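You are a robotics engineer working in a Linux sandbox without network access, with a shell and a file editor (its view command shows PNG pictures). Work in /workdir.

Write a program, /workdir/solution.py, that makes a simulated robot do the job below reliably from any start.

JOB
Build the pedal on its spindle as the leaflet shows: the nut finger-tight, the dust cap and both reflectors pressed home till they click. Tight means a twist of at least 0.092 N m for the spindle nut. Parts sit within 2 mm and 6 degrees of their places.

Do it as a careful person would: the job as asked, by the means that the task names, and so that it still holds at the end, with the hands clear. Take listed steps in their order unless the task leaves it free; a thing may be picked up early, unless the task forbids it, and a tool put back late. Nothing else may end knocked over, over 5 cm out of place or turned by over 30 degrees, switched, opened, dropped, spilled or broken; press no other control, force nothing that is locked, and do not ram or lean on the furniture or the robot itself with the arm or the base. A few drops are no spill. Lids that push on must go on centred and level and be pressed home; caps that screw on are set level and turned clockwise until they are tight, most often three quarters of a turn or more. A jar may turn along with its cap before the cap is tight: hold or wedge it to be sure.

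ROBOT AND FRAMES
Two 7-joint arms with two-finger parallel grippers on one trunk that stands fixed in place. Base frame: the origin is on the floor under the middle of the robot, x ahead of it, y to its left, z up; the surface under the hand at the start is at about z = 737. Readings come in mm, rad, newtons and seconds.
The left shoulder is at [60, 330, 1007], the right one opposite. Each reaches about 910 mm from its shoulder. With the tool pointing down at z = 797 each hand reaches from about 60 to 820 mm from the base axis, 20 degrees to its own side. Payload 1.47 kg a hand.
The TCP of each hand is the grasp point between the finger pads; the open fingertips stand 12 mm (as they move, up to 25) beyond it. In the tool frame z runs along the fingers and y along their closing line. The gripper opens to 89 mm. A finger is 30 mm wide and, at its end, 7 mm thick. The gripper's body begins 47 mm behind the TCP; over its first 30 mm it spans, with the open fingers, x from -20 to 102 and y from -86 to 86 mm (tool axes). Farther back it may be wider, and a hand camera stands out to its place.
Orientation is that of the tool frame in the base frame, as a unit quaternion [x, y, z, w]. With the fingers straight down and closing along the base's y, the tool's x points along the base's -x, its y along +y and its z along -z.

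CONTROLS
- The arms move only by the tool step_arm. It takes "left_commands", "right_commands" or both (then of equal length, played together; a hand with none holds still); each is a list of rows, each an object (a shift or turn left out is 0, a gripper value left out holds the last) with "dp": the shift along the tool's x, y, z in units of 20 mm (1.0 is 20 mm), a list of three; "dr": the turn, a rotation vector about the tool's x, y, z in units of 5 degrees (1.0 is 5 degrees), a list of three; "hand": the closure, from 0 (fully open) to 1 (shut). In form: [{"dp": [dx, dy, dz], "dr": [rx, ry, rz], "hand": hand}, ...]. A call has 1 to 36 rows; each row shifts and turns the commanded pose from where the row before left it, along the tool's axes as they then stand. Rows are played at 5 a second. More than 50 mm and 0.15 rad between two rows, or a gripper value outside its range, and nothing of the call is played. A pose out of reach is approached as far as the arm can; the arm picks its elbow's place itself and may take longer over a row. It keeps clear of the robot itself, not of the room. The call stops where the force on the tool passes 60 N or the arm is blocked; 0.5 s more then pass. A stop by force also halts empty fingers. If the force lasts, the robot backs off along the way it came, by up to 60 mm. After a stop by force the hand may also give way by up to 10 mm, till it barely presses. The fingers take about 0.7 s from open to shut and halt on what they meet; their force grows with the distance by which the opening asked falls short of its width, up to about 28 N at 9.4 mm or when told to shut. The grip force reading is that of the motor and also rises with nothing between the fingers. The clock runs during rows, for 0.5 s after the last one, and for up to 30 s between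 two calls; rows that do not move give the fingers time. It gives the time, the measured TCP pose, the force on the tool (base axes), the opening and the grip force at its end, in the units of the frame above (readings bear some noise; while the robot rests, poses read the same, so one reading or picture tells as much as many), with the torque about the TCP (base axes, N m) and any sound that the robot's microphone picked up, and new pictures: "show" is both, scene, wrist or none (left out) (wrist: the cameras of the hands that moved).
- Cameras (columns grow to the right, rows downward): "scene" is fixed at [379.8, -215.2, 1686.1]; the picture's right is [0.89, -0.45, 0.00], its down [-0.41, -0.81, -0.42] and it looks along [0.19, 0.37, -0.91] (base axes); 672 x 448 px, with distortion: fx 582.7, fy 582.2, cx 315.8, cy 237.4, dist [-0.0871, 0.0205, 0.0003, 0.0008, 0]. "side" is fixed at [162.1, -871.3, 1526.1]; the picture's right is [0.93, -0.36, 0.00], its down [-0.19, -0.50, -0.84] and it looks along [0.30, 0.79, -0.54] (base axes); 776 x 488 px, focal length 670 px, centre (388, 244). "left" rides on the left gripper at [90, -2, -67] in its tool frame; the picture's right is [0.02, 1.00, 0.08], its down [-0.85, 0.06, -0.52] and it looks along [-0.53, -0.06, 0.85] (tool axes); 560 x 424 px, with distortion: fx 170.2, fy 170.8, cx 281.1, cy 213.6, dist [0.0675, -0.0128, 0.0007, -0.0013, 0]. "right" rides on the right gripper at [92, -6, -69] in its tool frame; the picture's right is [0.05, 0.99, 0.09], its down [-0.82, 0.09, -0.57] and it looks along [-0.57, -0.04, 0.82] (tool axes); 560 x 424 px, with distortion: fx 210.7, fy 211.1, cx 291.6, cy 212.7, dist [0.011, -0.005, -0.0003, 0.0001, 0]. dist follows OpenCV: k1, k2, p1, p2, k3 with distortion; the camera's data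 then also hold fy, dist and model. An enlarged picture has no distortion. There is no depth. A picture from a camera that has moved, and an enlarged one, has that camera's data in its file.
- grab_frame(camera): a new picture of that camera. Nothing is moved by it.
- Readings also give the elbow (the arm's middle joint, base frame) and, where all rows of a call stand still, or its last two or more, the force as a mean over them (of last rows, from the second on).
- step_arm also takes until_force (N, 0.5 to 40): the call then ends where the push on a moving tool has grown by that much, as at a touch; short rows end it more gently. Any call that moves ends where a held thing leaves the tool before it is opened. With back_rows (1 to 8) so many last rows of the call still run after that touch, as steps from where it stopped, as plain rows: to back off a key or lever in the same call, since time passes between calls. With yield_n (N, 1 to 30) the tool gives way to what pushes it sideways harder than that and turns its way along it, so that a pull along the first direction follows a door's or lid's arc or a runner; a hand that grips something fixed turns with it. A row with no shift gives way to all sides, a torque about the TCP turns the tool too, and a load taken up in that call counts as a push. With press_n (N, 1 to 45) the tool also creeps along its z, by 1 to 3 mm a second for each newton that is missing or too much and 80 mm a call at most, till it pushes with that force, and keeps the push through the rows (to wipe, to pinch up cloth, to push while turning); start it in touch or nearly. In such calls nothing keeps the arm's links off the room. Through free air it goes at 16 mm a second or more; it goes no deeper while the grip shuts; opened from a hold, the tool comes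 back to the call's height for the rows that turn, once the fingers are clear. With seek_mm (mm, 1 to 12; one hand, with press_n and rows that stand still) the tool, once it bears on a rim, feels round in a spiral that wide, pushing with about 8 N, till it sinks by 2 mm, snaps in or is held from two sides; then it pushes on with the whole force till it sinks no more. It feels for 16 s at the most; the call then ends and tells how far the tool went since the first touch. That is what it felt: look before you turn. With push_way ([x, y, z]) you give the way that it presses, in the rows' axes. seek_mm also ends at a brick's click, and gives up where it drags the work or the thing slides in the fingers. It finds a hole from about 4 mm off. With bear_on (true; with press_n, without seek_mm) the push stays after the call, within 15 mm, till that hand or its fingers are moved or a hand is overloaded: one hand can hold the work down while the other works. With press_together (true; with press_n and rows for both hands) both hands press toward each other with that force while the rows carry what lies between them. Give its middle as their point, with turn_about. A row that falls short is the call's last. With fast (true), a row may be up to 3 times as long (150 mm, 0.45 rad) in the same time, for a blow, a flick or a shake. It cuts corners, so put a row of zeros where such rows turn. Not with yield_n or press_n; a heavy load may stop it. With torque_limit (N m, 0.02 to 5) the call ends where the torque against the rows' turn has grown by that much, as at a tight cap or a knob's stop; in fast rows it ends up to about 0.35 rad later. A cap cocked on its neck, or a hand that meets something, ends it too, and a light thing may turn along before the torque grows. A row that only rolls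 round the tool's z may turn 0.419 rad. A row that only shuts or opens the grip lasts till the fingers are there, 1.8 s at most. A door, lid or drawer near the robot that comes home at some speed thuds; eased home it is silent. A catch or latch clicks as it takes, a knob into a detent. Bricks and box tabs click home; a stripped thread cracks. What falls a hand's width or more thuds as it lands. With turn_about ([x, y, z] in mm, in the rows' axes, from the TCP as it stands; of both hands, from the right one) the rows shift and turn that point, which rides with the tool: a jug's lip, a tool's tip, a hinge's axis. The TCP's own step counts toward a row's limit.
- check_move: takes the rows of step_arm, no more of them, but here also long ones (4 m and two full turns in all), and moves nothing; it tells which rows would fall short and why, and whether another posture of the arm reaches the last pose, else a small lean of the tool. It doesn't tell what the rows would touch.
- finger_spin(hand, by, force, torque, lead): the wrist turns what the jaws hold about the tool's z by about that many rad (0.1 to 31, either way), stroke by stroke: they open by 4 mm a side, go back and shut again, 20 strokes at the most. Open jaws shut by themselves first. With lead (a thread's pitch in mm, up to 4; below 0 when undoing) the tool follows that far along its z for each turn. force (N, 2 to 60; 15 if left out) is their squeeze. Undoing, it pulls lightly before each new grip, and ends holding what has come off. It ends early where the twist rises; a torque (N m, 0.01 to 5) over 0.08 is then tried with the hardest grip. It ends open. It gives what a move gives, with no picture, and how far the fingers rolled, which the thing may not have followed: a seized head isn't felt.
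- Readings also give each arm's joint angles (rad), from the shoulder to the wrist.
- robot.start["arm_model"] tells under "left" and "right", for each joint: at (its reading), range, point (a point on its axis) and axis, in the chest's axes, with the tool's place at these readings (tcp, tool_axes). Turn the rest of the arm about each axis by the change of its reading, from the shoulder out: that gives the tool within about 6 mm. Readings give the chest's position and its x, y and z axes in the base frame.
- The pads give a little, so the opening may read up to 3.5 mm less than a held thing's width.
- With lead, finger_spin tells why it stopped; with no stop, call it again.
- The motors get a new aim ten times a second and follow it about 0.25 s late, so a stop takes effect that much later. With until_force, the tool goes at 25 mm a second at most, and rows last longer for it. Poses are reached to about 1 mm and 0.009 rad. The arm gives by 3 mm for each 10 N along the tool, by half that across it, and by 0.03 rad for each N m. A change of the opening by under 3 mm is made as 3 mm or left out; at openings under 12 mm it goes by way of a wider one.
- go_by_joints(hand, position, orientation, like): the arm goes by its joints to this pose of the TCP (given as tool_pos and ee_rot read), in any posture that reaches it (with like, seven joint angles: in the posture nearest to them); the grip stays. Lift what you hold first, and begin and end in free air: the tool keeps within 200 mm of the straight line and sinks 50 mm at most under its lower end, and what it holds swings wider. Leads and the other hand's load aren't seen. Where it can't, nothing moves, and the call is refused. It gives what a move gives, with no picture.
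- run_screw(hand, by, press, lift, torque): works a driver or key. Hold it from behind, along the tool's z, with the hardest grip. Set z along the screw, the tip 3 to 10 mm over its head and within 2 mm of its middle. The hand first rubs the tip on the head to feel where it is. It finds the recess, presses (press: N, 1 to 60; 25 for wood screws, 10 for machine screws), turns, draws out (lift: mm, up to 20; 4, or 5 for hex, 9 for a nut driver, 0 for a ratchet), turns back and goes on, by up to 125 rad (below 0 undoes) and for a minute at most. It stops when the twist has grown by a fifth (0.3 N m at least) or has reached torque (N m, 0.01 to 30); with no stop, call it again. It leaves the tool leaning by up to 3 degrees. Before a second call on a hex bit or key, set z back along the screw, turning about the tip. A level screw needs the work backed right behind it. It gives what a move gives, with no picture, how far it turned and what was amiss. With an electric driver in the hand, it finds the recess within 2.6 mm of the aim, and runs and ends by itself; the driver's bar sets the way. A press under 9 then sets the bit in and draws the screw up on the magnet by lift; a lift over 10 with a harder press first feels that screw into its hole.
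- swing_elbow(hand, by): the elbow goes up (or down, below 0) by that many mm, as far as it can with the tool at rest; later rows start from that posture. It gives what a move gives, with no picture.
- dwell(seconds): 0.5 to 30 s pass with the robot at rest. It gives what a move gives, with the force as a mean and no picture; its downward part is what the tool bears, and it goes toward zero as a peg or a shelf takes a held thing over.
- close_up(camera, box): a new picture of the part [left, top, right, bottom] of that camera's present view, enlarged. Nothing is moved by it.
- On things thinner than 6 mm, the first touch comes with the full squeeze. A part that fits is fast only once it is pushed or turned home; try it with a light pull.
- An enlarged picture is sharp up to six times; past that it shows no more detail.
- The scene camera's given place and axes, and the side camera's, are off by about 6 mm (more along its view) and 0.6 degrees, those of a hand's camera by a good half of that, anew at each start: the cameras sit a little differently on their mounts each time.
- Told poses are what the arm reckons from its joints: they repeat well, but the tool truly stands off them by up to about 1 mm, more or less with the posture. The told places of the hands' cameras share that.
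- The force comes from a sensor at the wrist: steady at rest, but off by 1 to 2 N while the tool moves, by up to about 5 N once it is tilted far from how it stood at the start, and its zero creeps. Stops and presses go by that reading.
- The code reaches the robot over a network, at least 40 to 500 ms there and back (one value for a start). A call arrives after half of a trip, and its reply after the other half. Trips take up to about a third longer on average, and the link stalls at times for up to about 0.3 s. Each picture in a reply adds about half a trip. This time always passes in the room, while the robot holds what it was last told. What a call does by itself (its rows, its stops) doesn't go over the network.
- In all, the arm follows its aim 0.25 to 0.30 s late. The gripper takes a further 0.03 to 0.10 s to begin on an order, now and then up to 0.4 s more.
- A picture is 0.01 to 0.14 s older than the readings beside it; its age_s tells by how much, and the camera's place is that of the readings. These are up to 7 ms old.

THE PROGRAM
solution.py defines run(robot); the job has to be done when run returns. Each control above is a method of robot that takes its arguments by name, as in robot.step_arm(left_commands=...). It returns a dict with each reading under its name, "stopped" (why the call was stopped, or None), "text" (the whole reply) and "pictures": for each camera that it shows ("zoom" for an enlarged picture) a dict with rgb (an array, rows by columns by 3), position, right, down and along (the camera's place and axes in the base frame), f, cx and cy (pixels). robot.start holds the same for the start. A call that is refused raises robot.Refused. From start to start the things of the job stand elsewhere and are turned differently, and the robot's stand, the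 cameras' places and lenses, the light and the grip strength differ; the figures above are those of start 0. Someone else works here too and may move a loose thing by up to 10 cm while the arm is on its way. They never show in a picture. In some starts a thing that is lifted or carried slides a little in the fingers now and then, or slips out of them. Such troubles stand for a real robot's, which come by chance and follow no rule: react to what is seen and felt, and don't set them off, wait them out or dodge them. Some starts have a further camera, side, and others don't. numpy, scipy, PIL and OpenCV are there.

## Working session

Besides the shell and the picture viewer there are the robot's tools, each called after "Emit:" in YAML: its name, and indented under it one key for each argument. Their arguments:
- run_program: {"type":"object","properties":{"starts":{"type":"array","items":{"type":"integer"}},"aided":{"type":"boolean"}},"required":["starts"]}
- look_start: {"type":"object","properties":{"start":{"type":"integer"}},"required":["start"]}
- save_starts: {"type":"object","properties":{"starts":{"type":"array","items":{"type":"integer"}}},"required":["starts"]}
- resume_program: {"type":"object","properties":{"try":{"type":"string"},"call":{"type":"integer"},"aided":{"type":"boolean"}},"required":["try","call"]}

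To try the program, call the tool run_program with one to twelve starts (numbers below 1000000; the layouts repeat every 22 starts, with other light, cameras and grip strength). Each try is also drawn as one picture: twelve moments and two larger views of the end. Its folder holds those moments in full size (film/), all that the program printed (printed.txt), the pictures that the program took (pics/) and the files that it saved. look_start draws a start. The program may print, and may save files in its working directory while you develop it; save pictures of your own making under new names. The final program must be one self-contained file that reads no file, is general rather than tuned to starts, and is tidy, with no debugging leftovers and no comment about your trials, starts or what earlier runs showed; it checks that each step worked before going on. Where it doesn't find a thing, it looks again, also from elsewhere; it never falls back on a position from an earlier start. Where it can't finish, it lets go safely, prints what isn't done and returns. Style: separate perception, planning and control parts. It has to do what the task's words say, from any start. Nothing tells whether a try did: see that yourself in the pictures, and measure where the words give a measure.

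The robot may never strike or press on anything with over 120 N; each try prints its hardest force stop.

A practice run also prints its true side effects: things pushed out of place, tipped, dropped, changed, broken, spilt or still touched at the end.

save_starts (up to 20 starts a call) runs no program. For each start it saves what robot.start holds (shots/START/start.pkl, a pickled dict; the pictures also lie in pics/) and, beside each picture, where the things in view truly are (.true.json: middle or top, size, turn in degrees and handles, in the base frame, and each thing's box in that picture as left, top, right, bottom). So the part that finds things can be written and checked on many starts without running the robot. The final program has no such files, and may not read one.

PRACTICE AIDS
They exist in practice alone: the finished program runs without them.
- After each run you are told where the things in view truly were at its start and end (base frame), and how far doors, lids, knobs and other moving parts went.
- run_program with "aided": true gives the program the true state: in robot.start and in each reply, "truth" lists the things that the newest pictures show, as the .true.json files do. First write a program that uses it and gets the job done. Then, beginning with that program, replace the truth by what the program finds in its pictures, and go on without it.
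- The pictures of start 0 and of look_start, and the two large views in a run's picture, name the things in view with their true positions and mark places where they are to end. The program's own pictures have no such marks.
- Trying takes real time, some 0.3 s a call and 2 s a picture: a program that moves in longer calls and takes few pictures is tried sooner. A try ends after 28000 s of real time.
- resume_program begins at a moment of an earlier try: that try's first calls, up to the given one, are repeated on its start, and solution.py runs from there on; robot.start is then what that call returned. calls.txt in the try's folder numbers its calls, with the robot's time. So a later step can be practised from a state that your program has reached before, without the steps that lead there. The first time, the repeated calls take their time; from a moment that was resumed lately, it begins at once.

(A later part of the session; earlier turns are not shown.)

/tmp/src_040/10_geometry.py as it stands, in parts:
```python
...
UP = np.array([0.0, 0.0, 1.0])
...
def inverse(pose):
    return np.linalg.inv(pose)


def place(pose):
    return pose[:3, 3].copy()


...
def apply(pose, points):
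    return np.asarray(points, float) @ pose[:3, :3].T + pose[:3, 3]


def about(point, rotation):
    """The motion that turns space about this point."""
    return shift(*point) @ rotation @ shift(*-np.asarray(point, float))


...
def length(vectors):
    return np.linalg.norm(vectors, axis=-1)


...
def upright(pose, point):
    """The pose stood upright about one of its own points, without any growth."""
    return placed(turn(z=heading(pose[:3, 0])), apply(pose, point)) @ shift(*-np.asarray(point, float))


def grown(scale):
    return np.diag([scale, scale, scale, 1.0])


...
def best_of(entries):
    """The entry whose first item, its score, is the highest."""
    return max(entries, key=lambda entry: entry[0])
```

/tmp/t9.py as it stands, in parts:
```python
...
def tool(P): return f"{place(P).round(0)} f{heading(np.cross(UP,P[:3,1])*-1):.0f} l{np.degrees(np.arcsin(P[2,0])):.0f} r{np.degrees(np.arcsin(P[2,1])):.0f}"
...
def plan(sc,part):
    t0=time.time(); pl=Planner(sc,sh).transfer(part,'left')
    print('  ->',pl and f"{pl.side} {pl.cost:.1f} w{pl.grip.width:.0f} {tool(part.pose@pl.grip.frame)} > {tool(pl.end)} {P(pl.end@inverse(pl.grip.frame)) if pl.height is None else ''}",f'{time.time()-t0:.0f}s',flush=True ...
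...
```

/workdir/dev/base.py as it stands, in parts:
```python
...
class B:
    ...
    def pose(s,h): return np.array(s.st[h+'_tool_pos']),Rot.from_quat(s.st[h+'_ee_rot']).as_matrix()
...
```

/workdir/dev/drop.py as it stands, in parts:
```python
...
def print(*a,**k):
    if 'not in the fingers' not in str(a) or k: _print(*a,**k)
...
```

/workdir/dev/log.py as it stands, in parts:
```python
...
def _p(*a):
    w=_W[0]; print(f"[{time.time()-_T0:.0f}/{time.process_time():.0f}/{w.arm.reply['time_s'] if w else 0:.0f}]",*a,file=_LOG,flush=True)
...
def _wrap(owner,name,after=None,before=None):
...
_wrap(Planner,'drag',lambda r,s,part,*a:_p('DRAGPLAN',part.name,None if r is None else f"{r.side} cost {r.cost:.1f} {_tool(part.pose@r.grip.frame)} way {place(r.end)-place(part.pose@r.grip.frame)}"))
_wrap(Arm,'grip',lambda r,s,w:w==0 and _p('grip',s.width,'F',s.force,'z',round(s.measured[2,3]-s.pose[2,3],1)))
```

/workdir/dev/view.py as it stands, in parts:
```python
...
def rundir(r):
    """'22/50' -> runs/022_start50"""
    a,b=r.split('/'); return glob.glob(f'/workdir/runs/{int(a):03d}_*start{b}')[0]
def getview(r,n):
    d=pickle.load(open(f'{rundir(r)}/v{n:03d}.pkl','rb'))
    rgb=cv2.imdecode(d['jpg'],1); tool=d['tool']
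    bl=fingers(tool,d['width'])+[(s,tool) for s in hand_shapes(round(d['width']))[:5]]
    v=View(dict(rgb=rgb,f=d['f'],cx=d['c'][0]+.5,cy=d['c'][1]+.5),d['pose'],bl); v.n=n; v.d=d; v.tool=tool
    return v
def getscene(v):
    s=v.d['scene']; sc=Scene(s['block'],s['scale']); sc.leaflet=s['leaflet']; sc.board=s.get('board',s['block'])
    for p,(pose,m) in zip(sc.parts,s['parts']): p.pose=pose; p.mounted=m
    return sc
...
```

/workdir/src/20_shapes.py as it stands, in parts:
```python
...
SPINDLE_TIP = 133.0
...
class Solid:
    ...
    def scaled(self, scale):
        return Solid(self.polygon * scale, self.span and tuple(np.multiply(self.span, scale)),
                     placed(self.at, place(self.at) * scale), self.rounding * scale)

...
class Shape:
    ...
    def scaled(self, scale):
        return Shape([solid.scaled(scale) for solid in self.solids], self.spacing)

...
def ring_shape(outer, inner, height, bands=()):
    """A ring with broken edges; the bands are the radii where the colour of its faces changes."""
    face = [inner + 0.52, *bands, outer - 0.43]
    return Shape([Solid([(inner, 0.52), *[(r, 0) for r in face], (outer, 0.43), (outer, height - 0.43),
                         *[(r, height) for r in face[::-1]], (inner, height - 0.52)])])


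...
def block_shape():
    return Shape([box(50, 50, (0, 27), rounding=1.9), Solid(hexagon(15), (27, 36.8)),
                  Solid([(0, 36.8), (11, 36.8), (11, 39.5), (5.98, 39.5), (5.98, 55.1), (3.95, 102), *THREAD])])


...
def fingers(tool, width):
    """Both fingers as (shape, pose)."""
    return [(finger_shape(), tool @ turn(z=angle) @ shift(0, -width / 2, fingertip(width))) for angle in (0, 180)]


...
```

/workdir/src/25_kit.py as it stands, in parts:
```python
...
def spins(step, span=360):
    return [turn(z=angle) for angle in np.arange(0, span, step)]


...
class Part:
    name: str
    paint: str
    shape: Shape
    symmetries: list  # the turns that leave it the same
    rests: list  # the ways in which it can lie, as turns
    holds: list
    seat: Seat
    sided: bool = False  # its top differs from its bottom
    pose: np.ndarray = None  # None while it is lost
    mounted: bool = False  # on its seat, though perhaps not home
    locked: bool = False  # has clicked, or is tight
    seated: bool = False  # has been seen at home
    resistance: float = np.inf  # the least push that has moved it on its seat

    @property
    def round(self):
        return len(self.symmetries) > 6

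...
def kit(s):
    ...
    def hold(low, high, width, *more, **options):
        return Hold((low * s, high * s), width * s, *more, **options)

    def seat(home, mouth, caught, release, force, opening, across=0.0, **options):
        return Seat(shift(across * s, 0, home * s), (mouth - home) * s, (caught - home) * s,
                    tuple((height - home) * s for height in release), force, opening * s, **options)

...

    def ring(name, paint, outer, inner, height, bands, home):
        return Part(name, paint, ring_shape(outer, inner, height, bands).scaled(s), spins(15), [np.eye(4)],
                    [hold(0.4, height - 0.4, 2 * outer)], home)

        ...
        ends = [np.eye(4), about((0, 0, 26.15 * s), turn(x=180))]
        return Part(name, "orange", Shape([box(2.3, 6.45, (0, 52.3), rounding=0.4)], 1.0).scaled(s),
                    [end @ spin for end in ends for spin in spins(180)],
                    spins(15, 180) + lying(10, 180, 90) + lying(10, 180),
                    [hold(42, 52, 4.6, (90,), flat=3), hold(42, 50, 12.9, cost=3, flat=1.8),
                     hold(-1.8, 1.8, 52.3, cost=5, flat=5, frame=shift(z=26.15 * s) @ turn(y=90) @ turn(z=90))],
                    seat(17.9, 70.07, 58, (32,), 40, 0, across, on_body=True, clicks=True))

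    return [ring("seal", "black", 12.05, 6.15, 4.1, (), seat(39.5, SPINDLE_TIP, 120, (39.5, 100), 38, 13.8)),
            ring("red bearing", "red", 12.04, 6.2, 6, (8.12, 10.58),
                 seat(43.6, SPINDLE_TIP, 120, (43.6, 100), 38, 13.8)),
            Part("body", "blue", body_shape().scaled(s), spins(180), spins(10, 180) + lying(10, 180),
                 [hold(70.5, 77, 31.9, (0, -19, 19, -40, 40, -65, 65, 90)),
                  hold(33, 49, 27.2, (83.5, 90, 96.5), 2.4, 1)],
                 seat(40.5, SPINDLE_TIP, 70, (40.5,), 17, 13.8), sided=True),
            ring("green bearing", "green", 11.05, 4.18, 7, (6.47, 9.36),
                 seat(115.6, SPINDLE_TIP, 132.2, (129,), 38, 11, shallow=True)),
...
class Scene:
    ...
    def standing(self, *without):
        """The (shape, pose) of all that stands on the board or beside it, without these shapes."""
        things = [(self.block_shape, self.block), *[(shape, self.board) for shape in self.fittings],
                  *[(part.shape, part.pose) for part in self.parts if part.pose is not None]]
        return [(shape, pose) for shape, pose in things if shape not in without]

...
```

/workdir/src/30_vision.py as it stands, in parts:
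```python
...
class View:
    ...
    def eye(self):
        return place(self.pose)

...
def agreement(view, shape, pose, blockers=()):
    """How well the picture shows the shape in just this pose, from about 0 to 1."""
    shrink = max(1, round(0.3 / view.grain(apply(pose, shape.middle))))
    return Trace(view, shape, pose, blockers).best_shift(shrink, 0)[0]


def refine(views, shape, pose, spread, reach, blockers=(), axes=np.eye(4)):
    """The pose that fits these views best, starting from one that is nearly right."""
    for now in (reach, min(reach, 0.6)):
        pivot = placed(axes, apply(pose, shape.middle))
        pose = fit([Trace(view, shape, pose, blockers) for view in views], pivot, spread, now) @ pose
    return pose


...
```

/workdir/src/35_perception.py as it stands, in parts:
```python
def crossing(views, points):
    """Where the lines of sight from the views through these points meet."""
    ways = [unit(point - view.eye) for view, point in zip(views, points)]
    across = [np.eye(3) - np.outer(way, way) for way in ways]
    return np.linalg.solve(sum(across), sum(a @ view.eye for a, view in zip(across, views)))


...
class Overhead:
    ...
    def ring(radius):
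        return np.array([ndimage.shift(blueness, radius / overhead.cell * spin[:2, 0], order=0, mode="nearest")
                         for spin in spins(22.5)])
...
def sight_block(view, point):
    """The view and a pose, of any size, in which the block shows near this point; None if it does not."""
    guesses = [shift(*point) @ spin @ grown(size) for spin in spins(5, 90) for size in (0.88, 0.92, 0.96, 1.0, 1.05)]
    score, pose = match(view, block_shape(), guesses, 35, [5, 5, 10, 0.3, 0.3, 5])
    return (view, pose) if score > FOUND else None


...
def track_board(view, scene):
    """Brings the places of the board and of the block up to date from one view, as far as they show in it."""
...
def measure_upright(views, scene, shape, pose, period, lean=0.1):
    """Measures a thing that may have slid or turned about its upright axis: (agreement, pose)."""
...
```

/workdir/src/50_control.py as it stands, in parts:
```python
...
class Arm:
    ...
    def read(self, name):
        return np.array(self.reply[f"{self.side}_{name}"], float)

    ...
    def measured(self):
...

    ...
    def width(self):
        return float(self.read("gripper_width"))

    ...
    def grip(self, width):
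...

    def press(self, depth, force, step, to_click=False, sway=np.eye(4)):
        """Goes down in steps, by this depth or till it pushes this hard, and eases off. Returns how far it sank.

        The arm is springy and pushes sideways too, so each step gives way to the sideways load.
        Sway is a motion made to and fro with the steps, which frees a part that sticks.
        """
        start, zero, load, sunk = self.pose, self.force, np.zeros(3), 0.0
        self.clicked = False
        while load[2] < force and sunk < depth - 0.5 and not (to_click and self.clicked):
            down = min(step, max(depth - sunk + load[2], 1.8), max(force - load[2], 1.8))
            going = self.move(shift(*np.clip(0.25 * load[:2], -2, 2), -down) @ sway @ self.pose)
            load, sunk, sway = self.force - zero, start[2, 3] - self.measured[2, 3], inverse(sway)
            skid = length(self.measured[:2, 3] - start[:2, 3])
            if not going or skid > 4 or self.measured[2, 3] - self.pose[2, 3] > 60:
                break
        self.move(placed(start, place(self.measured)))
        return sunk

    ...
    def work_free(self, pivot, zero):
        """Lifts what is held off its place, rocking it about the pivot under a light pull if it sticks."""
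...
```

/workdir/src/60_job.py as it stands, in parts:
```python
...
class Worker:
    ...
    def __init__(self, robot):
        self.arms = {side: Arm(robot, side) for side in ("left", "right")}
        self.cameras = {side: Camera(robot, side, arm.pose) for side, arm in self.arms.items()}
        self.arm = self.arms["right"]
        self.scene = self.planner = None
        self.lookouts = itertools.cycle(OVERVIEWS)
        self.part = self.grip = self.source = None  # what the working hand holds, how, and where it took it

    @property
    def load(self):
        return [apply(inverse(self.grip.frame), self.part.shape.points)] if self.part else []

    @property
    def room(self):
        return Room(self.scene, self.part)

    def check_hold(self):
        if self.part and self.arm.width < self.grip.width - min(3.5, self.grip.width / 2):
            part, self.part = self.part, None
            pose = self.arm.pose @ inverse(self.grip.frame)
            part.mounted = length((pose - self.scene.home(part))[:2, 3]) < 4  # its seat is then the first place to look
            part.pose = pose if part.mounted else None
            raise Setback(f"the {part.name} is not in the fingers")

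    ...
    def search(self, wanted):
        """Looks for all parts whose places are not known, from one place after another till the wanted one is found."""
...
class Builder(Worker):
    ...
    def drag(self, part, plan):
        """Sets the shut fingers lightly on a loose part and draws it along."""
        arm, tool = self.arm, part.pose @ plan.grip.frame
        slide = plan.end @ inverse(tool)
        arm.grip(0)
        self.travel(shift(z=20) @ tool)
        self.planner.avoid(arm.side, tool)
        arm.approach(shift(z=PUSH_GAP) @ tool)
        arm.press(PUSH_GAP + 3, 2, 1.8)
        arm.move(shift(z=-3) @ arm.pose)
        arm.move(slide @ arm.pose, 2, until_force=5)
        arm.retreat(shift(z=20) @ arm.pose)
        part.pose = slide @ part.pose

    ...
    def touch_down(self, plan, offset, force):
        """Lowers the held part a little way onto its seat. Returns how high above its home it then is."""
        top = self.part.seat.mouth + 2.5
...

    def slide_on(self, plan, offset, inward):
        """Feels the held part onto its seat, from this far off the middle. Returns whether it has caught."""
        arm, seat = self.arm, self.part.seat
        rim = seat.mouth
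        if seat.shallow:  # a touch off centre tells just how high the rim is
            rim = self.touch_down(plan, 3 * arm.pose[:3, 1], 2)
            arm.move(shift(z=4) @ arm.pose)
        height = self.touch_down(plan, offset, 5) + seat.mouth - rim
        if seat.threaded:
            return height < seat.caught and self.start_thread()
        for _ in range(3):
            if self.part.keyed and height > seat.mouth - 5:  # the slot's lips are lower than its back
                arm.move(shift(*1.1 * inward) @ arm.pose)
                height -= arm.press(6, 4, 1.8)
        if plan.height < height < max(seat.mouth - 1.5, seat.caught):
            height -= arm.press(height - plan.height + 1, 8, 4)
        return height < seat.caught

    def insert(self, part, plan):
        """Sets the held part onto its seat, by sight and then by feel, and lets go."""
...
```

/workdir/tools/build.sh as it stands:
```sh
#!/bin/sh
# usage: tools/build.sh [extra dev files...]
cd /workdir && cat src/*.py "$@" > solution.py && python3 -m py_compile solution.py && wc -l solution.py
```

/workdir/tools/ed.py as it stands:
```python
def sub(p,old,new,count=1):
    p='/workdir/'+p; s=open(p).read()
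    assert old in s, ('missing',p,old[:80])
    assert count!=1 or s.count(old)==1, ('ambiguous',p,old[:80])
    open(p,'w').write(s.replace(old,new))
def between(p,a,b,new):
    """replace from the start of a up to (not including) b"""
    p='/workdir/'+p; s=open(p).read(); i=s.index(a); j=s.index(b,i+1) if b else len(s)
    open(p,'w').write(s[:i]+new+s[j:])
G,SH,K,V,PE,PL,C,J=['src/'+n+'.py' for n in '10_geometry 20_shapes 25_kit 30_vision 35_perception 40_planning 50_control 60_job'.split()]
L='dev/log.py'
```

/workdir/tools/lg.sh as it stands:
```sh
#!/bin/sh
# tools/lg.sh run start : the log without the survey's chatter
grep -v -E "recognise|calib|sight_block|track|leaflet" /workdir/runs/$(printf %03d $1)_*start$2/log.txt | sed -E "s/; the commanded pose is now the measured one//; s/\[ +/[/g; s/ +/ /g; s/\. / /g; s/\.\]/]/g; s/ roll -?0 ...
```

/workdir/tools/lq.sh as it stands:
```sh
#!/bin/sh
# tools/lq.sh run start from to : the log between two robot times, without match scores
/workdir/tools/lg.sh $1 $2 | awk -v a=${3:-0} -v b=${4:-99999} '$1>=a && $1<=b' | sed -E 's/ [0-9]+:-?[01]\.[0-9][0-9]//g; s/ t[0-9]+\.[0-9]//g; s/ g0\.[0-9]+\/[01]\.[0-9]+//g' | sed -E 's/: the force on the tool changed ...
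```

View /tmp/a.png

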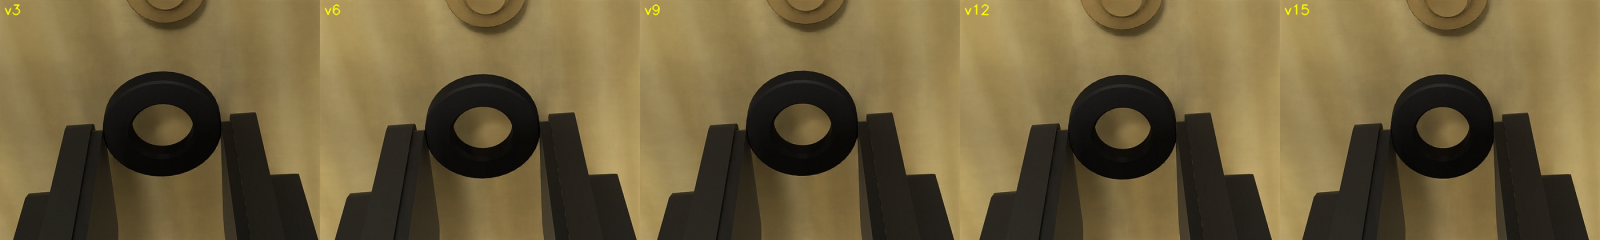

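```bash
cd /workdir && python3 - <<'E'
import sys; sys.path.insert(0,'/workdir/tools')
from ed import *
sub(K,'''    sided: bool = False  # its top differs from its bottom
''','''    sided: bool = False  # its top differs from its bottom
    soft: bool = False  # it squashes in a full grip
''')
sub(K,'''    @property
    def keyed(self):''','''    @property
    def give(self):
        """How far the opening of fingers that hold it may fall short of its width."""
        return 5.0 if self.soft else 3.0

    @property
    def keyed(self):''')
sub(K,'''    def ring(name, paint, outer, inner, height, bands, home):
        return Part(name, paint, ring_shape(outer, inner, height, bands).scaled(s), spins(15), [np.eye(4)],
                    [hold(0.4, height - 0.4, 2 * outer)], home)''','''    def ring(name, paint, outer, inner, height, bands, home, soft=False):
        return Part(name, paint, ring_shape(outer, inner, height, bands).scaled(s), spins(15), [np.eye(4)],
                    [hold(0.4, height - 0.4, 2 * outer)], home, soft=soft)''')
sub(K,'''seat(39.5, SPINDLE_TIP, 120, (39.5, 100), 38, 13.8)),''','''seat(39.5, SPINDLE_TIP, 120, (39.5, 100), 38, 13.8), soft=True),''')
sub(C,'''    def press(self, depth, force, step''','''    def clasp(self, width, soft):
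        """Shuts the fingers on a thing this wide. A soft one is held lightly, unless a peg in it keeps it round."""
        if soft:
            self.grip(width - 7)
        if self.width > width - 2:
            self.grip(0)

    def press(self, depth, force, step''')
sub(C,'''    @property
    def joints(self):''','''    @property
    def purchase(self):
        """About how hard the held thing can be pushed before it slides in the fingers."""
        return max(0.4 * float(self.read("grasp_force")), 2.0)

    @property
    def joints(self):''')
sub(J,'''        arm.grip(0)
        if abs(arm.width - grip.width + 0.5) > 2.5 or not arm.work_free(place(part.pose), zero):''','''        arm.clasp(grip.width, part.soft)
        if not (-part.give < arm.width - grip.width < 2 and arm.work_free(place(part.pose), zero)):''')
sub(J,"self.grip.width - min(3.5, self.grip.width / 2)","self.grip.width - min(self.part.give + 0.5, self.grip.width / 2)")
sub(J,"height = self.touch_down(plan, offset, 5) + seat.mouth - rim","height = self.touch_down(plan, offset, min(5, arm.purchase)) + seat.mouth - rim")
sub(J,"arm.press(height - plan.height + 1, 8, 4)","arm.press(height - plan.height + 1, min(8, arm.purchase), 4)")
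sub(L,"_wrap(Arm,'grip',lambda r,s,w:w==0 and _p('grip',s.width,'F',s.force,'z',round(s.measured[2,3]-s.pose[2,3],1)))","_wrap(Arm,'clasp',lambda r,s,w,soft:_p('clasp',round(w,1),s.width,'G',s.read('grasp_force')))")
E
python3 tools/state.py 54/214 29 0 2; tools/build.sh dev/log.py dev/_state.py; awk 'length>120' src/*.py
```

```text
2438 solution.py
```

Emit:
resume_program:
  try: "054_start214"
  call: 84

```text
start 214: the program ran to its end; ended at 3795 s after 3287 calls; force stops 0; side effects: none; picture: runs/057_start214/film.png
truly, at the start (base frame, mm): pedal seal middle [586.0, -199.0, 763.0], turned -93.0 degrees; red sealed bearing middle [546.0, 82.0, 764.0], turned -103.0 degrees; pedal body middle [559.0, 191.0, 781.0], turned 94.0 degrees; green sealed bearing middle [614.0, 92.0, 764.0], turned 112.0 degrees; spindle nut middle [700.0, -178.0, 757.0], turned -158.0 degrees; dust cap middle [527.0, 12.0, 763.0], turned 105.0 degrees; pedal reflector middle [739.0, -119.0, 778.0], turned 97.0 degrees; pedal reflector middle [756.0, -159.0, 778.0], turned 115.0 degrees; spindle block middle [619.0, -51.0, 818.0], turned -82.0 degrees; pedal board middle [648.0, -46.0, 754.0], turned -82.0 degrees
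truly, at the end (base frame, mm): pedal seal middle [631.0, -42.0, 794.0], turned -134.0 degrees; red sealed bearing middle [554.0, 88.0, 764.0], turned -103.0 degrees; pedal body middle [559.0, 191.0, 781.0], turned 94.0 degrees; green sealed bearing middle [623.0, 98.0, 764.0], turned 112.0 degrees; spindle nut middle [709.0, -173.0, 757.0], turned -158.0 degrees; dust cap middle [536.0, 18.0, 763.0], turned 105.0 degrees; pedal reflector middle [748.0, -114.0, 778.0], turned 97.0 degrees; pedal reflector middle [764.0, -154.0, 778.0], turned 115.0 degrees
seal: it did not go home
seal: it did not go home
seal: it did not go home
seal: it did not go home
seal: it did not go home
seal: it did not go home
seal: it did not go home
seal: it did not go home
stopped the seal could not be fitted
```

```bash
cd /workdir && W=230 tools/lq.sh 57 214 0 420 | grep -v "not reached" | head -36
```

```text
102 transfer seal right cost 9.2 w 24 pick [597 -167 778] face -130 lean -0 end [632 -47 879] face -159 lean -0 h 61.4 foot [-13 0 25.76]
108 loose seal True [588.22 -176.97 755 ] [588.22 -176.97 752.92] yaw -5.1 table 740.7 
108 transfer seal right cost 9.2 w 24 pick [596 -166 779] face -125 lean -0 end [631 -47 880] face -159 lean -0 h 61.4 foot [-13 -0 25.76]
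116 clasp 24.5 20.5 G 6.1
117 work_free True -3.8:-1 -8.4:-1 w 20.1
117 transfer seal right cost 6.2 w 24 end [631 -47 880] face -159 lean -0 h 61.4 foot [-13 -0 25.76]
123 fixture True [619.08 -50.73 747.38] yaw 8.2
123 held d(tool) [-0.3 0.76 0.27] rot [0.01 0.79 -0.05]
127 held d(tool) [-0.51 -0.77 0 ] rot [0.04 0.68 -0.01]
133 press [9 2.5 1.8] 8.7 8.7:0 w 23.1
139 press [28.3 5.3 4 ] 28.2 28.1:0 w 23.1
142 touch seal right cost 5.5 w 0 end [610 -55 822] face -157 lean 52 foot [-21.02 0 29.12]
150 fixture True [618.94 -50.8 748.47] yaw 8.2
150 mounted seal True [0 -0.14 38.82] yaw 0.4 tilt 5.6 high -170 
150 touch seal right cost 5.5 w 0 end [609 -55 823] face -157 lean 52 foot [-21.02 0 29.12]
170 press [50 14 3.5] 15.7 5.1:3 6.8:6>1.7 7.8:8>1.9 9.5:10>1.9 11.0:13>2.1 12.6:14>2.0 14.2:14>1.7 15.7:15>1.9 15.2:3>2.8 w 14.5
180 press [38.2 14 3.5] 15.6 1.4:3 1.7:8 3.9:8>2.2 8.0:9>1.5 10.0:11(-4,-2)>1.6 12.6:11 13.4:14 15.1:14 15.6:15 15.1:3 w 14.5
187 press [26.6 14 3.5] 6.8 2.2:2 3.5:6>1.5 6.3:6>1.5 6.6:11 6.8:14 6.3:3>1.8 w 14.5
193 press [23.8 14 3.5] 6.5 2.3:3 2.5:8(-4,-2) 5.2:8 6.3:11 6.5:15 6.1:4 w 14.5
201 press [21.3 14 3.5] 6.4 2.5:3 3.4:6>1.5 5.9:7 6.1:12 6.3:13 6.4:15 5.8:3>2.5 w 13.9
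210 press [18.9 22 3.5] 9.9 2.3:2 2.6:8 4.5:9(-4,-2) 6.6:12(-4,-2) 6.8:15 8.3:18 9.8:20 9.9:24 9.2:4 w 14.5
218 press [13 22 3.5] 4.1 3.2:1 3.5:6 3.6:11(-5,-2) 3.8:16(-5,-2) 4.0:19 4.1:24(-4,-2) 3.3:3 w 14.5
227 press [12.9 30 3.5] 4.2 3.0:2 3.3:6 3.5:12(-5,-2) 3.8:15 4.0:21(-5,-3) 4.1:24(-5,-3) 4.2:28(-4,-2) 4.2:32(-4,-3) 3.1:4 w 14.5
237 press [12.7 38 3.5] 4.0 2.7:2 3.0:8 3.2:11(-4,-1) 3.4:15(-4,-2) 3.6:21(-5,-2) 3.7:25(-4,-3) 3.9:29(-4,-1) 3.9:33(-5,-3) 4.0:38(-6,-3) 3.0:4 w 14.5
250 press [12.7 38 3.5] 4.3 2.9:3 3.1:8(-4,-2) 3.3:12(-4,-1) 3.6:16(-4,-1) 3.7:21(-6,-3) 3.9:25(-4,-2) 4.0:29(-5,-3) 4.1:32(-4,-2) 4.2:37(-4,-2) 4.3:40(-5,-3) 3.2:4 w 14.5
261 fixture True [620.2 -50.01 748.36] yaw 8.2
261 mounted seal True [0.22 0.04 3.01] yaw 0.8 tilt 4.3 high -153 
261 touch seal right cost 5.2 w 0 end [618 -57 824] face -112 lean 45 foot [-19.95 0 30.15]
281 press [13.9 14 3.5] 4.0 3.5:1 3.7:6 3.9:10 4.0:14 3.6:3 w 13.9
288 press [13.9 22 3.5] 4.4 3.9:6 4.0:11 4.2:15 4.4:20 4.4:23 3.8:2 w 14.5
298 press [13.5 30 3.5] 4.2 3.4:1 3.6:6 3.8:12 3.9:16 4.0:20 4.1:25 4.2:29(-4,-2) 4.2:32 3.5:2 w 14.5
308 press [13.3 38 3.5] 4.0 3.1:1 3.3:6 3.5:12 3.6:16 3.7:22 3.8:25 3.9:30(-4,-3) 4.0:35(-4,-3) 4.0:38 3.2:3 w 14.5
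318 press [13.3 38 3.5] 4.1 3.1:2 3.3:8 3.5:12 3.6:16 3.8:21 3.9:25 4.0:31(-4,-3) 4.1:34 4.1:40 3.3:4 w 14.5
329 fixture True [620.63 -49.75 748.13] yaw 8.0
329 mounted seal True [0.5 0.26 2.71] yaw 0.0 tilt 1.6 high -154 
329 touch seal right cost 5.7 w 0 end [610 -48 823] face 173 lean 52 foot [-21.02 0 29.12]
```

```bash
cd /workdir && grep -h "sight_block\|size_block\|calib" runs/054_start214/log.txt runs/047_start192/log.txt | cut -c1-170; for d in runs/04[0147]_start* runs/05[34]_start*; do a=$(grep -m1 size_block $d/log.txt | awk '{print $NF}'); b=$(grep -o " g[01]\.[0-9]*/[01]\.[0-9]*" $d/log.txt | tail -1 | cut -d/ -f2); [ -n "$b" ] && python3 -c "print(round(100*($a-$b),1))"; done | sort -n | tr '\n' ' '; python3 dev/view.py 4 400 54/214:2,3,-2,-3
```

```text
[16/1/24] calib 0.53 [-2.9   0.51 -0.09] [ 0.12  0.11 -0.13]
[20/1/29] sight_block [614. -43. 749.] v2:0.55
[22/2/33] sight_block [620.97 -51.77 739.41] v3:0.82
[22/2/33] size_block [620.34 -49.05 751.8 ] yaw 5.5 tilt 0.0 1.0153 
[66/15/66] calib 0.51 [-2.81  3.11 -0.09] [ 0.11 -0.09 -0.13]
[15/1/28] calib 0.54 [-2.05 -4.48  0.02] [-0.01 -0.33 -0.11]
[18/2/33] sight_block [626. -52. 749.] v2:0.72
[22/2/40] sight_block [620.21 -53.27 744.17] v3:0.79
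[22/2/40] size_block [619.78 -50.69 753.26] yaw 8.1 tilt 0.0 0.9768 
[86/18/83] calib 0.46 [-0.6  -3.46  3.74] [0.05 0.09 0.21]
-2.0 -1.8 -1.6 -1.3 -1.3 -1.3 -1.3 -1.2 -1.0 -0.9 -0.6 -0.5 -0.5 -0.4 -0.4 -0.3 -0.3 -0.3 -0.2 -0.2 -0.2 -0.2 -0.2 -0.2 -0.2 -0.2 -0.2 -0.1 -0.1 -0.1 -0.0 -0.0 -0.0 -0.0 -0.0 -0.0 -0.0 -0.0 -0.0 -0.0 -0.0 -0.0 -0.0 -0.0 0.0 0.0 0.0 0.0 0.0 0.0 0.0 0.0 0.1 0.1 0.1 0.1 0.1 0.2 0.2 0.2 0.2 0.3 0.3 0.3 0.3 0.3 0.3 0.3 0.4 0.4 
```

View /tmp/a.png

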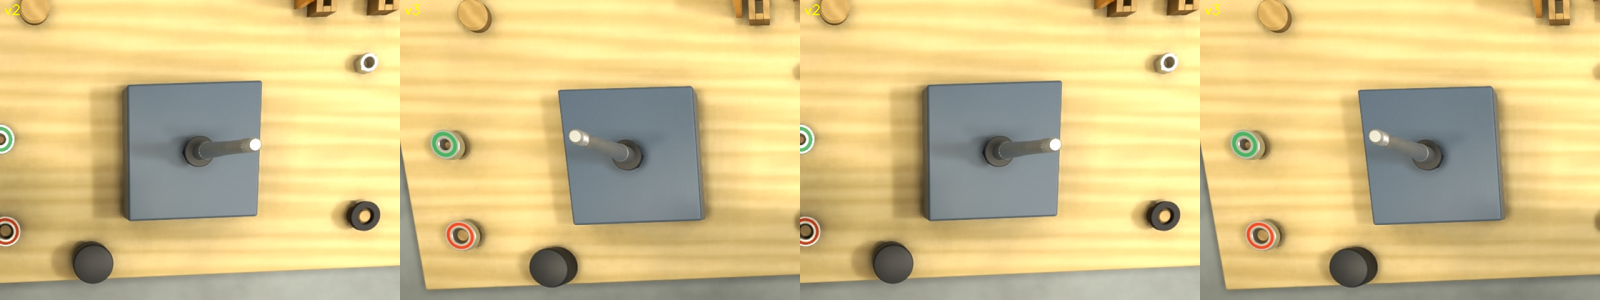

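```bash
cd /workdir; cat > dev/sizecheck.py <<'E'
"""replays the survey's size fit for all logged runs"""
exec(open('/workdir/dev/view.py').read().split("if __name__")[0])
import re
from multiprocessing import Pool
R=[(int(m[1]),int(m[2])) for d in sorted(glob.glob('/workdir/runs/0*_start*')) for m in [re.search(r'(\d+)_start(\d+)',d)] if int(m[1]) in (40,41,44,47,53,54)]
TR={}
for a,b in R:
    g=re.findall(r' g[01]\.\d+/([01]\.\d+)',open(rundir(f'{a}/{b}')+'/log.txt').read())
    if len(g)>5: TR.setdefault(b%22,[]).append(float(g[-1]))
if len(sys.argv)>1: exec(open(sys.argv[1]).read())
def one(ab):
    r='%d/%d'%ab; L=open(rundir(r)+'/log.txt').read()
    ms=re.findall(r'sight_block \[(.*?)\] v(\d+):',L)[-2:]; t=time.process_time()
    first=sight_block(getview(r,int(ms[0][1])),np.array(ms[0][0].split(),float))
    second=sight_block(getview(r,int(ms[1][1])),place(first[1]))
    pose,s=size_block([first,second])
    ag=[agreement(v,block_shape(),pose@grown(s)) for v,_ in (first,second)]
    return r,round(100*(s-np.median(TR[ab[1]%22])),1),round(min(ag),2),round(time.process_time()-t,1)
if __name__=='__main__':
    out=sorted(Pool(2).map(one,R),key=lambda e:e[1])
    print(' '.join(f'{e[1]}' for e in out)); print([(e[0],float(e[1]),e[2]) for e in out if abs(e[1])>0.55 or e[2]<0.6]); print('agreement',np.percentile([e[2] for e in out],[0,10,50]),'cpu',np.mean([e[3] for e in out]))
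E
time python3 dev/sizecheck.py
cat > /tmp/v1.py <<'E'
def size_block(sightings):
    """The block's pose and scale from two sightings."""
    (views, poses), shape, fits = zip(*sightings), block_shape(), []
    middles = [apply(pose, 27 * UP) for pose in poses]
    for view, pose, middle in zip(views, poses, middles):
        ratio = length(crossing(views, middles) - view.eye) / length(middle - view.eye)
        for size in ratio * np.linspace(0.96, 1.04, 5):
            found = refine(views, shape, about(view.eye, grown(size)) @ pose, [4, 4, 4, 0.6, 0.6, 2, 0.03], 2.5)
            fits.append((sum(agreement(each, shape, found) for each in views), found))
    pose = best_of(fits)[1]
    return upright(pose, np.zeros(3)), float(length(pose[:3, 0]))
E
python3 dev/sizecheck.py /tmp/v1.py
```

```text
-2.0 -1.5 -1.5 -1.4 -1.4 -1.2 -1.2 -1.1 -0.9 -0.9 -0.6 -0.5 -0.5 -0.4 -0.3 -0.3 -0.3 -0.3 -0.3 -0.2 -0.2 -0.2 -0.2 -0.2 -0.2 -0.1 -0.1 -0.1 -0.1 -0.1 -0.1 -0.1 -0.1 -0.1 -0.1 -0.1 -0.1 -0.1 0.0 0.0 -0.0 0.0 -0.0 -0.0 -0.0 -0.0 -0.0 -0.0 0.0 0.0 0.1 0.1 0.1 0.1 0.1 0.1 0.1 0.1 0.1 0.1 0.1 0.2 0.2 0.3 0.3 0.3 0.3 0.3 0.3 0.4 0.4 3.7
[('40/143', -2.0, 0.6), ('44/185', -1.5, 0.66), ('54/216', -1.5, 0.6), ('41/163', -1.4, 0.66), ('44/165', -1.4, 0.65), ('41/166', -1.2, 0.74), ('54/217', -1.2, 0.7), ('41/149', -1.1, 0.62), ('53/207', -0.9, 0.67), ('53/209', -0.9, 0.74), ('44/156', -0.6, 0.79), ('44/157', -0.2, 0.59), ('47/189', 0.3, 0.54), ('54/214', 3.7, 0.49)]
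agreement [0.49 0.65 0.74] cpu 1.156944444444444
-2.0 -1.1 -1.0 -1.0 -0.9 -0.6 -0.5 -0.5 -0.3 -0.3 -0.3 -0.3 -0.3 -0.3 -0.3 -0.2 -0.2 -0.2 -0.2 -0.2 -0.2 -0.2 -0.2 -0.2 -0.1 -0.1 -0.1 -0.1 -0.1 -0.1 -0.1 -0.1 -0.1 -0.1 -0.1 0.0 0.0 0.0 0.0 -0.0 0.0 -0.0 -0.0 -0.0 -0.0 -0.0 -0.0 0.0 0.0 0.0 0.1 0.1 0.1 0.1 0.1 0.1 0.1 0.1 0.1 0.1 0.1 0.1 0.1 0.2 0.2 0.3 0.3 0.3 0.3 0.3 0.4 0.4
[('40/143', -2.0, 0.6), ('41/149', -1.1, 0.62), ('41/166', -1.0, 0.74), ('47/189', -1.0, 0.7), ('53/209', -0.9, 0.74), ('44/156', -0.6, 0.78), ('44/157', -0.2, 0.59)]
agreement [0.59 0.69 0.74] cpu 1.927777777777778
real	0m43.192s
user	1m23.108s
sys	0m0.596s
```

```bash
cd /workdir && python3 - <<'E'
import sys; sys.path.insert(0,'/workdir/tools')
from ed import *
between(PE,'def size_block(sightings):','def track_board(',open('/tmp/v1.py').read()+'\n\n')
E
sed -n '/^def size_block/,/^def track_board/p' src/35_perception.py; cat > /tmp/t.py <<'E'
exec(open('/workdir/dev/sizecheck.py').read().split("def one")[0])
def one(ab):
    r='%d/%d'%ab; L=open(rundir(r)+'/log.txt').read(); out=[]
    for l in [l for l in L.split('\n') if 'fixture True' in l and 'body' not in l][:3]:
        ns=sorted(set(map(int,re.findall(r' v(\d+):',l))))[-2:]
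        vs=[getview(r,n) for n in ns]; sc=getscene(vs[0])
        for v in vs:
            if v.d['held']:
                p=next(p for p in sc.parts if p.name==v.d['held'][0]); v.blockers.append((p.shape,v.tool@inverse(v.d['held'][1])))
        s,pose=measure_upright(vs,sc,sc.block_shape,sc.block,90)
        bl=sc.standing(sc.block_shape); fits=[]
        for g in (0.98,1,1.02):
            f=refine(vs,sc.block_shape,about((vs[0].eye+vs[1].eye)/2,grown(g))@pose,[4,4,4,.3,.3,2,.02],1.2,bl)
            fits.append((sum(agreement(v,sc.block_shape,f,bl) for v in vs),f))
        e=lambda f:round(float(100*(sc.scale*length(f[:3,0])-np.median(TR[ab[1]%22]))),1)
        out.append((e(fits[1][1]),e(best_of(fits)[1])))
    return r,round(float(100*(sc.scale-np.median(TR[ab[1]%22]))),1) if out else 0,out
if __name__=='__main__':
    out=[e for e in Pool(2).map(one,R+[(57,214)]) if e[2]]
    for k in (0,1):
        a=np.array([x[k] for e in out for x in e[2]]); print(k,np.percentile(a,[0,2,10,50,90,98,100]))
    for e in out:
        if abs(e[1])>0.8 or any(abs(x[1])>.8 for x in e[2]): print(e)
E
time python3 /tmp/t.py
```

```text
def size_block(sightings):
    """The block's pose and scale from two sightings."""
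    (views, poses), shape, fits = zip(*sightings), block_shape(), []
    middles = [apply(pose, 27 * UP) for pose in poses]
    for view, pose, middle in zip(views, poses, middles):
        ratio = length(crossing(views, middles) - view.eye) / length(middle - view.eye)
        for size in ratio * np.linspace(0.96, 1.04, 5):
            found = refine(views, shape, about(view.eye, grown(size)) @ pose, [4, 4, 4, 0.6, 0.6, 2, 0.03], 2.5)
            fits.append((sum(agreement(each, shape, found) for each in views), found))
    pose = best_of(fits)[1]
    return upright(pose, np.zeros(3)), float(length(pose[:3, 0]))


def track_board(view, scene):
0 [-2.4  -1.24 -0.5  -0.    0.4   0.74  4.4 ]
1 [-2.6  -0.84 -0.5   0.    0.4   0.6   3.  ]
('40/143', -2.0, [(-1.8, 0.1), (0.1, 0.1), (-0.0, -0.0)])
('41/149', -1.1, [(-0.6, -0.5), (0.2, 0.2), (0.1, 0.1)])
('41/163', -1.4, [(-0.5, -0.5), (-0.1, -0.0), (-1.3, -0.1)])
('41/166', -1.2, [(-0.1, -0.1), (-0.0, -0.1), (0.2, 0.2)])
('44/165', -1.4, [(-0.1, -0.1), (0.4, 0.4), (0.0, 0.0)])
('44/185', -1.5, [(-1.7, -1.7), (-0.3, -0.2), (0.2, 0.2)])
('53/207', -0.9, [(0.2, 0.2), (-0.2, -0.2), (-0.6, -0.6)])
('53/209', -0.9, [(0.0, 0.0), (0.0, 0.0), (0.3, 0.3)])
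('54/213', -0.0, [(-0.1, -0.1), (0.1, 0.1), (0.2, -1.7)])
('54/215', -0.0, [(-0.3, -0.3), (0.2, 0.2), (-0.5, -0.9)])
('54/216', -1.5, [(-2.4, -2.6), (-1.1, -0.0), (-1.5, -1.5)])
('54/217', -1.2, [(0.2, 0.2), (-0.3, -0.3), (-0.1, -0.1)])
('57/214', 3.7, [(3.3, 3.0), (3.7, -0.1), (4.4, 0.9)])
real	3m26.671s
user	6m26.368s
sys	0m1.434s
```

```bash
cd /workdir && cat > /tmp/t.py <<'E'
exec(open('/workdir/dev/sizecheck.py').read().split("def one")[0])
for ab in [(40,143),(41,149),(41,166),(47,189),(53,209)]:
    r='%d/%d'%ab; L=open(rundir(r)+'/log.txt').read(); T=np.median(TR[ab[1]%22])
    ms=re.findall(r'sight_block \[(.*?)\] v(\d+):',L)[-2:]
    first=sight_block(getview(r,int(ms[0][1])),np.array(ms[0][0].split(),float))
    second=sight_block(getview(r,int(ms[1][1])),place(first[1]))
    (views,poses),shape=zip(first,second),block_shape()
    pose,s=size_block([first,second]); out=[]
    mid=(views[0].eye+views[1].eye)/2
    for e in np.arange(-3,2.1,.5):
        p=about(mid,grown((T+e/100)/s))@pose@grown(s)
        f=refine(views,shape,p,[4,4,4,.6,.6,2,.03],1.2)
        out.append(f"{100*(length(f[:3,0])-T):.1f}:{sum(agreement(v,shape,f) for v in views):.2f}")
    print(r,' '.join(out))
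E
python3 /tmp/t.py
```

```text
40/143 -2.0:1.41 -2.0:1.41 -2.0:1.41 -1.7:1.44 -0.2:1.52 -0.2:1.55 0.5:1.34 0.0:1.14 1.0:0.81 1.0:0.83 1.7:0.63
41/149 -1.8:0.80 -1.3:1.08 -1.6:1.37 -1.5:1.39 -0.9:1.40 -0.1:1.38 -0.2:1.38 -0.6:1.37 0.7:1.04 0.8:0.94 1.9:0.76
41/166 -2.4:1.04 -1.1:1.54 -1.2:1.54 -1.1:1.53 -1.1:1.52 0.1:1.56 -0.2:1.58 0.8:1.45 0.3:1.29 1.8:1.16 2.0:1.13
47/189 -2.9:0.95 -2.7:0.95 -1.1:1.36 -1.1:1.36 -1.1:1.36 -1.0:1.36 -0.2:1.34 0.2:1.03 0.4:1.01 0.4:0.97 1.0:0.78
53/209 -2.2:1.27 -1.3:1.48 -1.0:1.50 -1.0:1.50 -1.0:1.50 -0.9:1.50 -0.3:1.49 0.7:1.41 1.2:1.27 1.9:1.13 1.8:0.85
```

```bash
cd /workdir && cat > /tmp/v2.py <<'E'
def size_block(sightings):
    """The block's pose and scale from two sightings. Highlights on its round edges make it look a little small."""
    (views, poses), shape = zip(*sightings), block_shape()

    def best(guesses, reach):
        fits = [refine(views, shape, guess, [4, 4, 4, 0.6, 0.6, 2, 0.03], reach) for guess in guesses]
        return max(fits, key=lambda one: sum(agreement(view, shape, one) for view in views) + 4 * length(one[:3, 0]))

    middles = [apply(pose, 27 * UP) for pose in poses]
    met = crossing(views, middles)
    pose = best([about(view.eye, grown(size * length(met - view.eye) / length(middle - view.eye))) @ pose
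                 for view, pose, middle in zip(views, poses, middles) for size in (0.97, 1, 1.03)], 2.5)
    between = (views[0].eye + views[1].eye) / 2
    pose = best([about(between, grown(size)) @ pose for size in np.linspace(0.97, 1.03, 13)], 1.2)
    return upright(pose, np.zeros(3)), float(length(pose[:3, 0]))
E
python3 dev/sizecheck.py /tmp/v2.py
```

```text
-0.5 -0.4 -0.3 -0.3 -0.3 -0.3 -0.3 -0.3 -0.3 -0.3 -0.3 -0.3 -0.2 -0.2 -0.2 -0.2 -0.2 -0.2 -0.1 -0.1 -0.1 -0.1 -0.1 -0.1 -0.1 -0.1 -0.1 -0.1 -0.1 -0.1 -0.1 -0.1 0.0 0.0 0.0 -0.0 0.0 0.0 0.0 -0.0 -0.0 -0.0 -0.0 0.0 -0.0 -0.0 -0.0 0.0 0.0 0.0 0.0 0.1 0.1 0.1 0.1 0.1 0.1 0.1 0.1 0.1 0.1 0.1 0.1 0.1 0.2 0.3 0.3 0.3 0.3 0.3 0.3 0.4
[('44/157', -0.2, 0.58), ('41/149', -0.0, 0.49)]
agreement [0.49 0.68 0.74] cpu 2.8694444444444445
```

```bash
cd /workdir && python3 - <<'E'
import sys; sys.path.insert(0,'/workdir/tools')
from ed import *
between(PE,'def size_block(sightings):','def track_board(',open('/tmp/v2.py').read()+'\n\n')
E
awk 'length>120' src/*.py; grep -h ELBOW runs/054_start211/log.txt runs/054_start222/log.txt | cut -c1-60 | awk '{print $1,$4}' | tr '\n' ' '; echo; W=170 tools/lq.sh 54 217 | grep -B4 -A1 "SETBACK the hand met"; echo; W=170 tools/lq.sh 54 220 | grep -v "not reached\|recognise\|track" | grep -B2 "SETBACK"
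```

```text
[566/75/530] 455.1, [569/75/533] 483.1, [574/76/537] 460.1, [584/77/550] 472.9, [590/77/558] 485.9, [598/77/568] 507.9, [2/1/2] 480.1, 
308 fixture True [638.95 17.8 751.97] yaw -5.5
308 mounted seal True [-0.12 -0.01 5.02] yaw 0.4 tilt 9.5 high 12 
308 touch seal right cost 5.3 w 0 end [638 11 823] face -96 lean 45 foot [-19.66 0 29.84]
322 reply right ["stopped in row 20 (right hand) touch] [639 10 834] face -96 lean 45 w 12.3 F [1 -0.4 0 ]
325 SETBACK the hand met something on its way in
325 touch seal right cost 4.8 w 0 end [632 15 823] face -156 lean 45 foot [-19.66 0 29.84]

529 transfer green bearing right cost 1.1 w 22 pick [554 -125 779] face 145 lean 5 end [596 16 900] face -144 lean 5 h 13.3 foot [6.7 -0 20.86]
553 work_free False -0.1:-8 -0.3:-6 -0.7:0 -0.7:-8 -0.9:-6 -1.4:0 -2.4:-5 -2.4:-5 -2.3:-3 -3.8:-2 -5.1:-6 -5.1:-5 -5.7:-1 -6.3:-5 -6.4:-6 -7.0:0(-4,0) -10.3:0['stopped in
558 SETBACK it did not come away in the fingers
--
965 transfer first reflector right cost 3.2 w 5 pick [730 -103 817] face 178 lean 10 end [593 -23 889] face -173 lean 10 h 14.0 foot [4.89 0 69.25]
990 loose first reflector False [747.27 -103.11 775.86] [747.27 -103.11 749.88] yaw 88.4 table 738.0 
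990 SETBACK it could not be taken from where it was last seen
--
1010 transfer first reflector right cost 27.2 w 13 pick [707 -23 782] face -100 lean 30 roll 4 end [430 237 769] face -120 lean 30 foot [-52.57 0 0.85]
1022 reply right ['stopped in row 3 (right hand): the held thing left the tool'] [707 -23 782] face -100 lean 30 roll 4 w 0.0 F [0.2 -0.9 1.4]
1026 SETBACK it did not come away in the fingers
--
1205 transfer second reflector right cost 3.0 w 5 pick [685 -66 822] face 172 lean 5 end [584 61 894] face -172 lean 5 h 14.0 foot [8.93 -0 69.78]
1219 loose second reflector False [700 -68.17 779.02] [700 -68.17 753.05] yaw 81.8 table 741.1 
1219 SETBACK it could not be taken from where it was last seen
--
1266 transfer second reflector right cost 23.5 w 52 end [428 -5 762] face 150 lean 10 foot [-13 -25.97 19.49]
1273 reply right ['heard: thud', 'stopped in row 4 (right hand): the held thing left the tool'] [434 -7 927] face 151 lean 10 w 0.0 F [0.2 -1.2 -0.3]
1273 SETBACK the second reflector is not in the fingers
```

```bash
cd /workdir && grep -h "ELBOW\|UNWIND\|transfer body" runs/054_start211/log.txt | cut -c1-190; echo; W=330 tools/lq.sh 54 220 | grep "thud\|work_free\|fixture" | awk '{ if ($2=="fixture") printf "%s(%s %s) ", $1,$4,$5; else print "\n" $0}' | head -20; python3 - <<'E'
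from PIL import Image
im=Image.open('/workdir/runs/054_start220/film.png'); print(im.size); im.thumbnail((1300,1300)); im.save('/tmp/a.png')
E
```

```text
[152/22/133] UNWIND right [ -5.  -8.  29. 108.  -0.  70.  24.]
[436/41/403] transfer body left cost 20.5 w 27 pick [755. 232. 768.] face -142 lean 15 roll 2 end [595. 318. 767.] face 180 lean 15 roll -6 h None foot [-38.99   0.     6.81]
[473/56/434] transfer body left cost 20.4 w 27 pick [756. 235. 768.] face -142 lean 15 roll 2 end [595. 318. 766.] face 180 lean 15 roll -6 h None foot [-39.08  -0.     6.79]
[500/62/460] transfer body left cost 18.1 w 27 end [595. 318. 766.] face 180 lean 15 roll -6 h None foot [-39.08  -0.     6.79]
[522/63/490] transfer body left cost 12.7 w 27 pick [605. 322. 771.] face 180 lean -30 roll 0 end [593.  51. 831.] face 113 lean 60 roll 0 h 0.0 foot [-28.04   0.    42.29]
[547/75/498] transfer body left cost 12.9 w 27 pick [605. 323. 773.] face -180 lean -30 roll -0 end [589.  53. 831.] face 120 lean 60 roll 0 h 0.0 foot [-27.96   0.    43.75]
[558/75/521] transfer body left cost 7.1 w 27 end [589.  53. 831.] face 120 lean 60 roll 0 h 0.0 foot [-27.96   0.    43.75]
[566/75/530] ELBOW [207.1, 455.1, 1233.0] [ -56.   38.   81.  125.   59.    8. -109.] [609. 136. 945.] face 125 lean 45 roll 11 left_commands
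[569/75/533] ELBOW [211.0, 483.1, 1213.0] [ -59.   47.   96.  136.   64.  -10. -114.] [609.  97. 952.] face 120 lean 60 roll 0 left_commands
[574/76/537] ELBOW [248.0, 460.1, 1197.9] [ -48.   48.   84.  126.   60.   -7. -113.] [540.  60. 952.] face 120 lean 60 roll -0 left_commands
[584/77/550] ELBOW [268.9, 472.9, 1164.0] [ -46.   56.   83.  125.   61.  -11. -120.] [591.  48. 902.] face 120 lean 60 roll 0 left_commands
[590/77/558] ELBOW [288.9, 485.9, 1115.0] [ -45.   67.   81.  125.   54.  -17. -122.] [591.  48. 862.] face 120 lean 60 roll 0 left_commands
[598/77/568] ELBOW [273.1, 507.9, 1115.9] [ -51.   67.   82.  130.   52.  -16. -122.] [591.  49. 842.] face 120 lean 60 roll 0 left_commands
[921/118/823] UNWIND right [ -1.  -7.  25. 108.  -1.  70.  25.]


73 work_free True -8.1:0 w 23.6
80([599.35 18.04) 120([598.57 18.23) 236([599.77 17.92) 
277 work_free True -11.2:0 w 23.6
283([599.37 18.06) 320([599.21 18.05) 383([599.99 17.89) 
425 work_free True -4.4:-2 -6.5:-2 -9.1:-2 w 26.4
438([598.95 19.26) 479([600.89 19.68) 493([600.51 19.29) 512([600.61 19.27) 
553 work_free False -0.1:-8 -0.3:-6 -0.7:0 -0.7:-8 -0.9:-6 -1.4:0 -2.4:-5 -2.4:-5 -2.3:-3 -3.8:-2 -5.1:-6 -5.1:-5 -5.7:-1 -6.3:-5 -6.4:-6 -7.0:0(-4,0) -10.3:0['stopped in row 1 (right hand): the held thing left the tool'] w 0.0

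578 work_free True -3.5:-3 -7.7:-3 -11.0:-4 w 22.3
586([604.23 21.94) 614([603.64 21.31) 686([604.49 22.24) 
710 work_free True -11.3:0 w 12.8
717([604.87 22.24) 740([605.02 21.92) 883([604.43 21.6) 
918 work_free True -11.1:0 w 31.9
924([604.68 21.13) 947([604.75 20.69) 965([604.7 20.88) 
1086 work_free True -8.4:0 w 13.2

1121 work_free True -8.2:0 w 12.8
1132([605.92 19.18) 1177([604.68 21.44) 1205([604.77 22.02) 
1266 work_free True -11.2:0 w 52.0
(1280, 1000)
```

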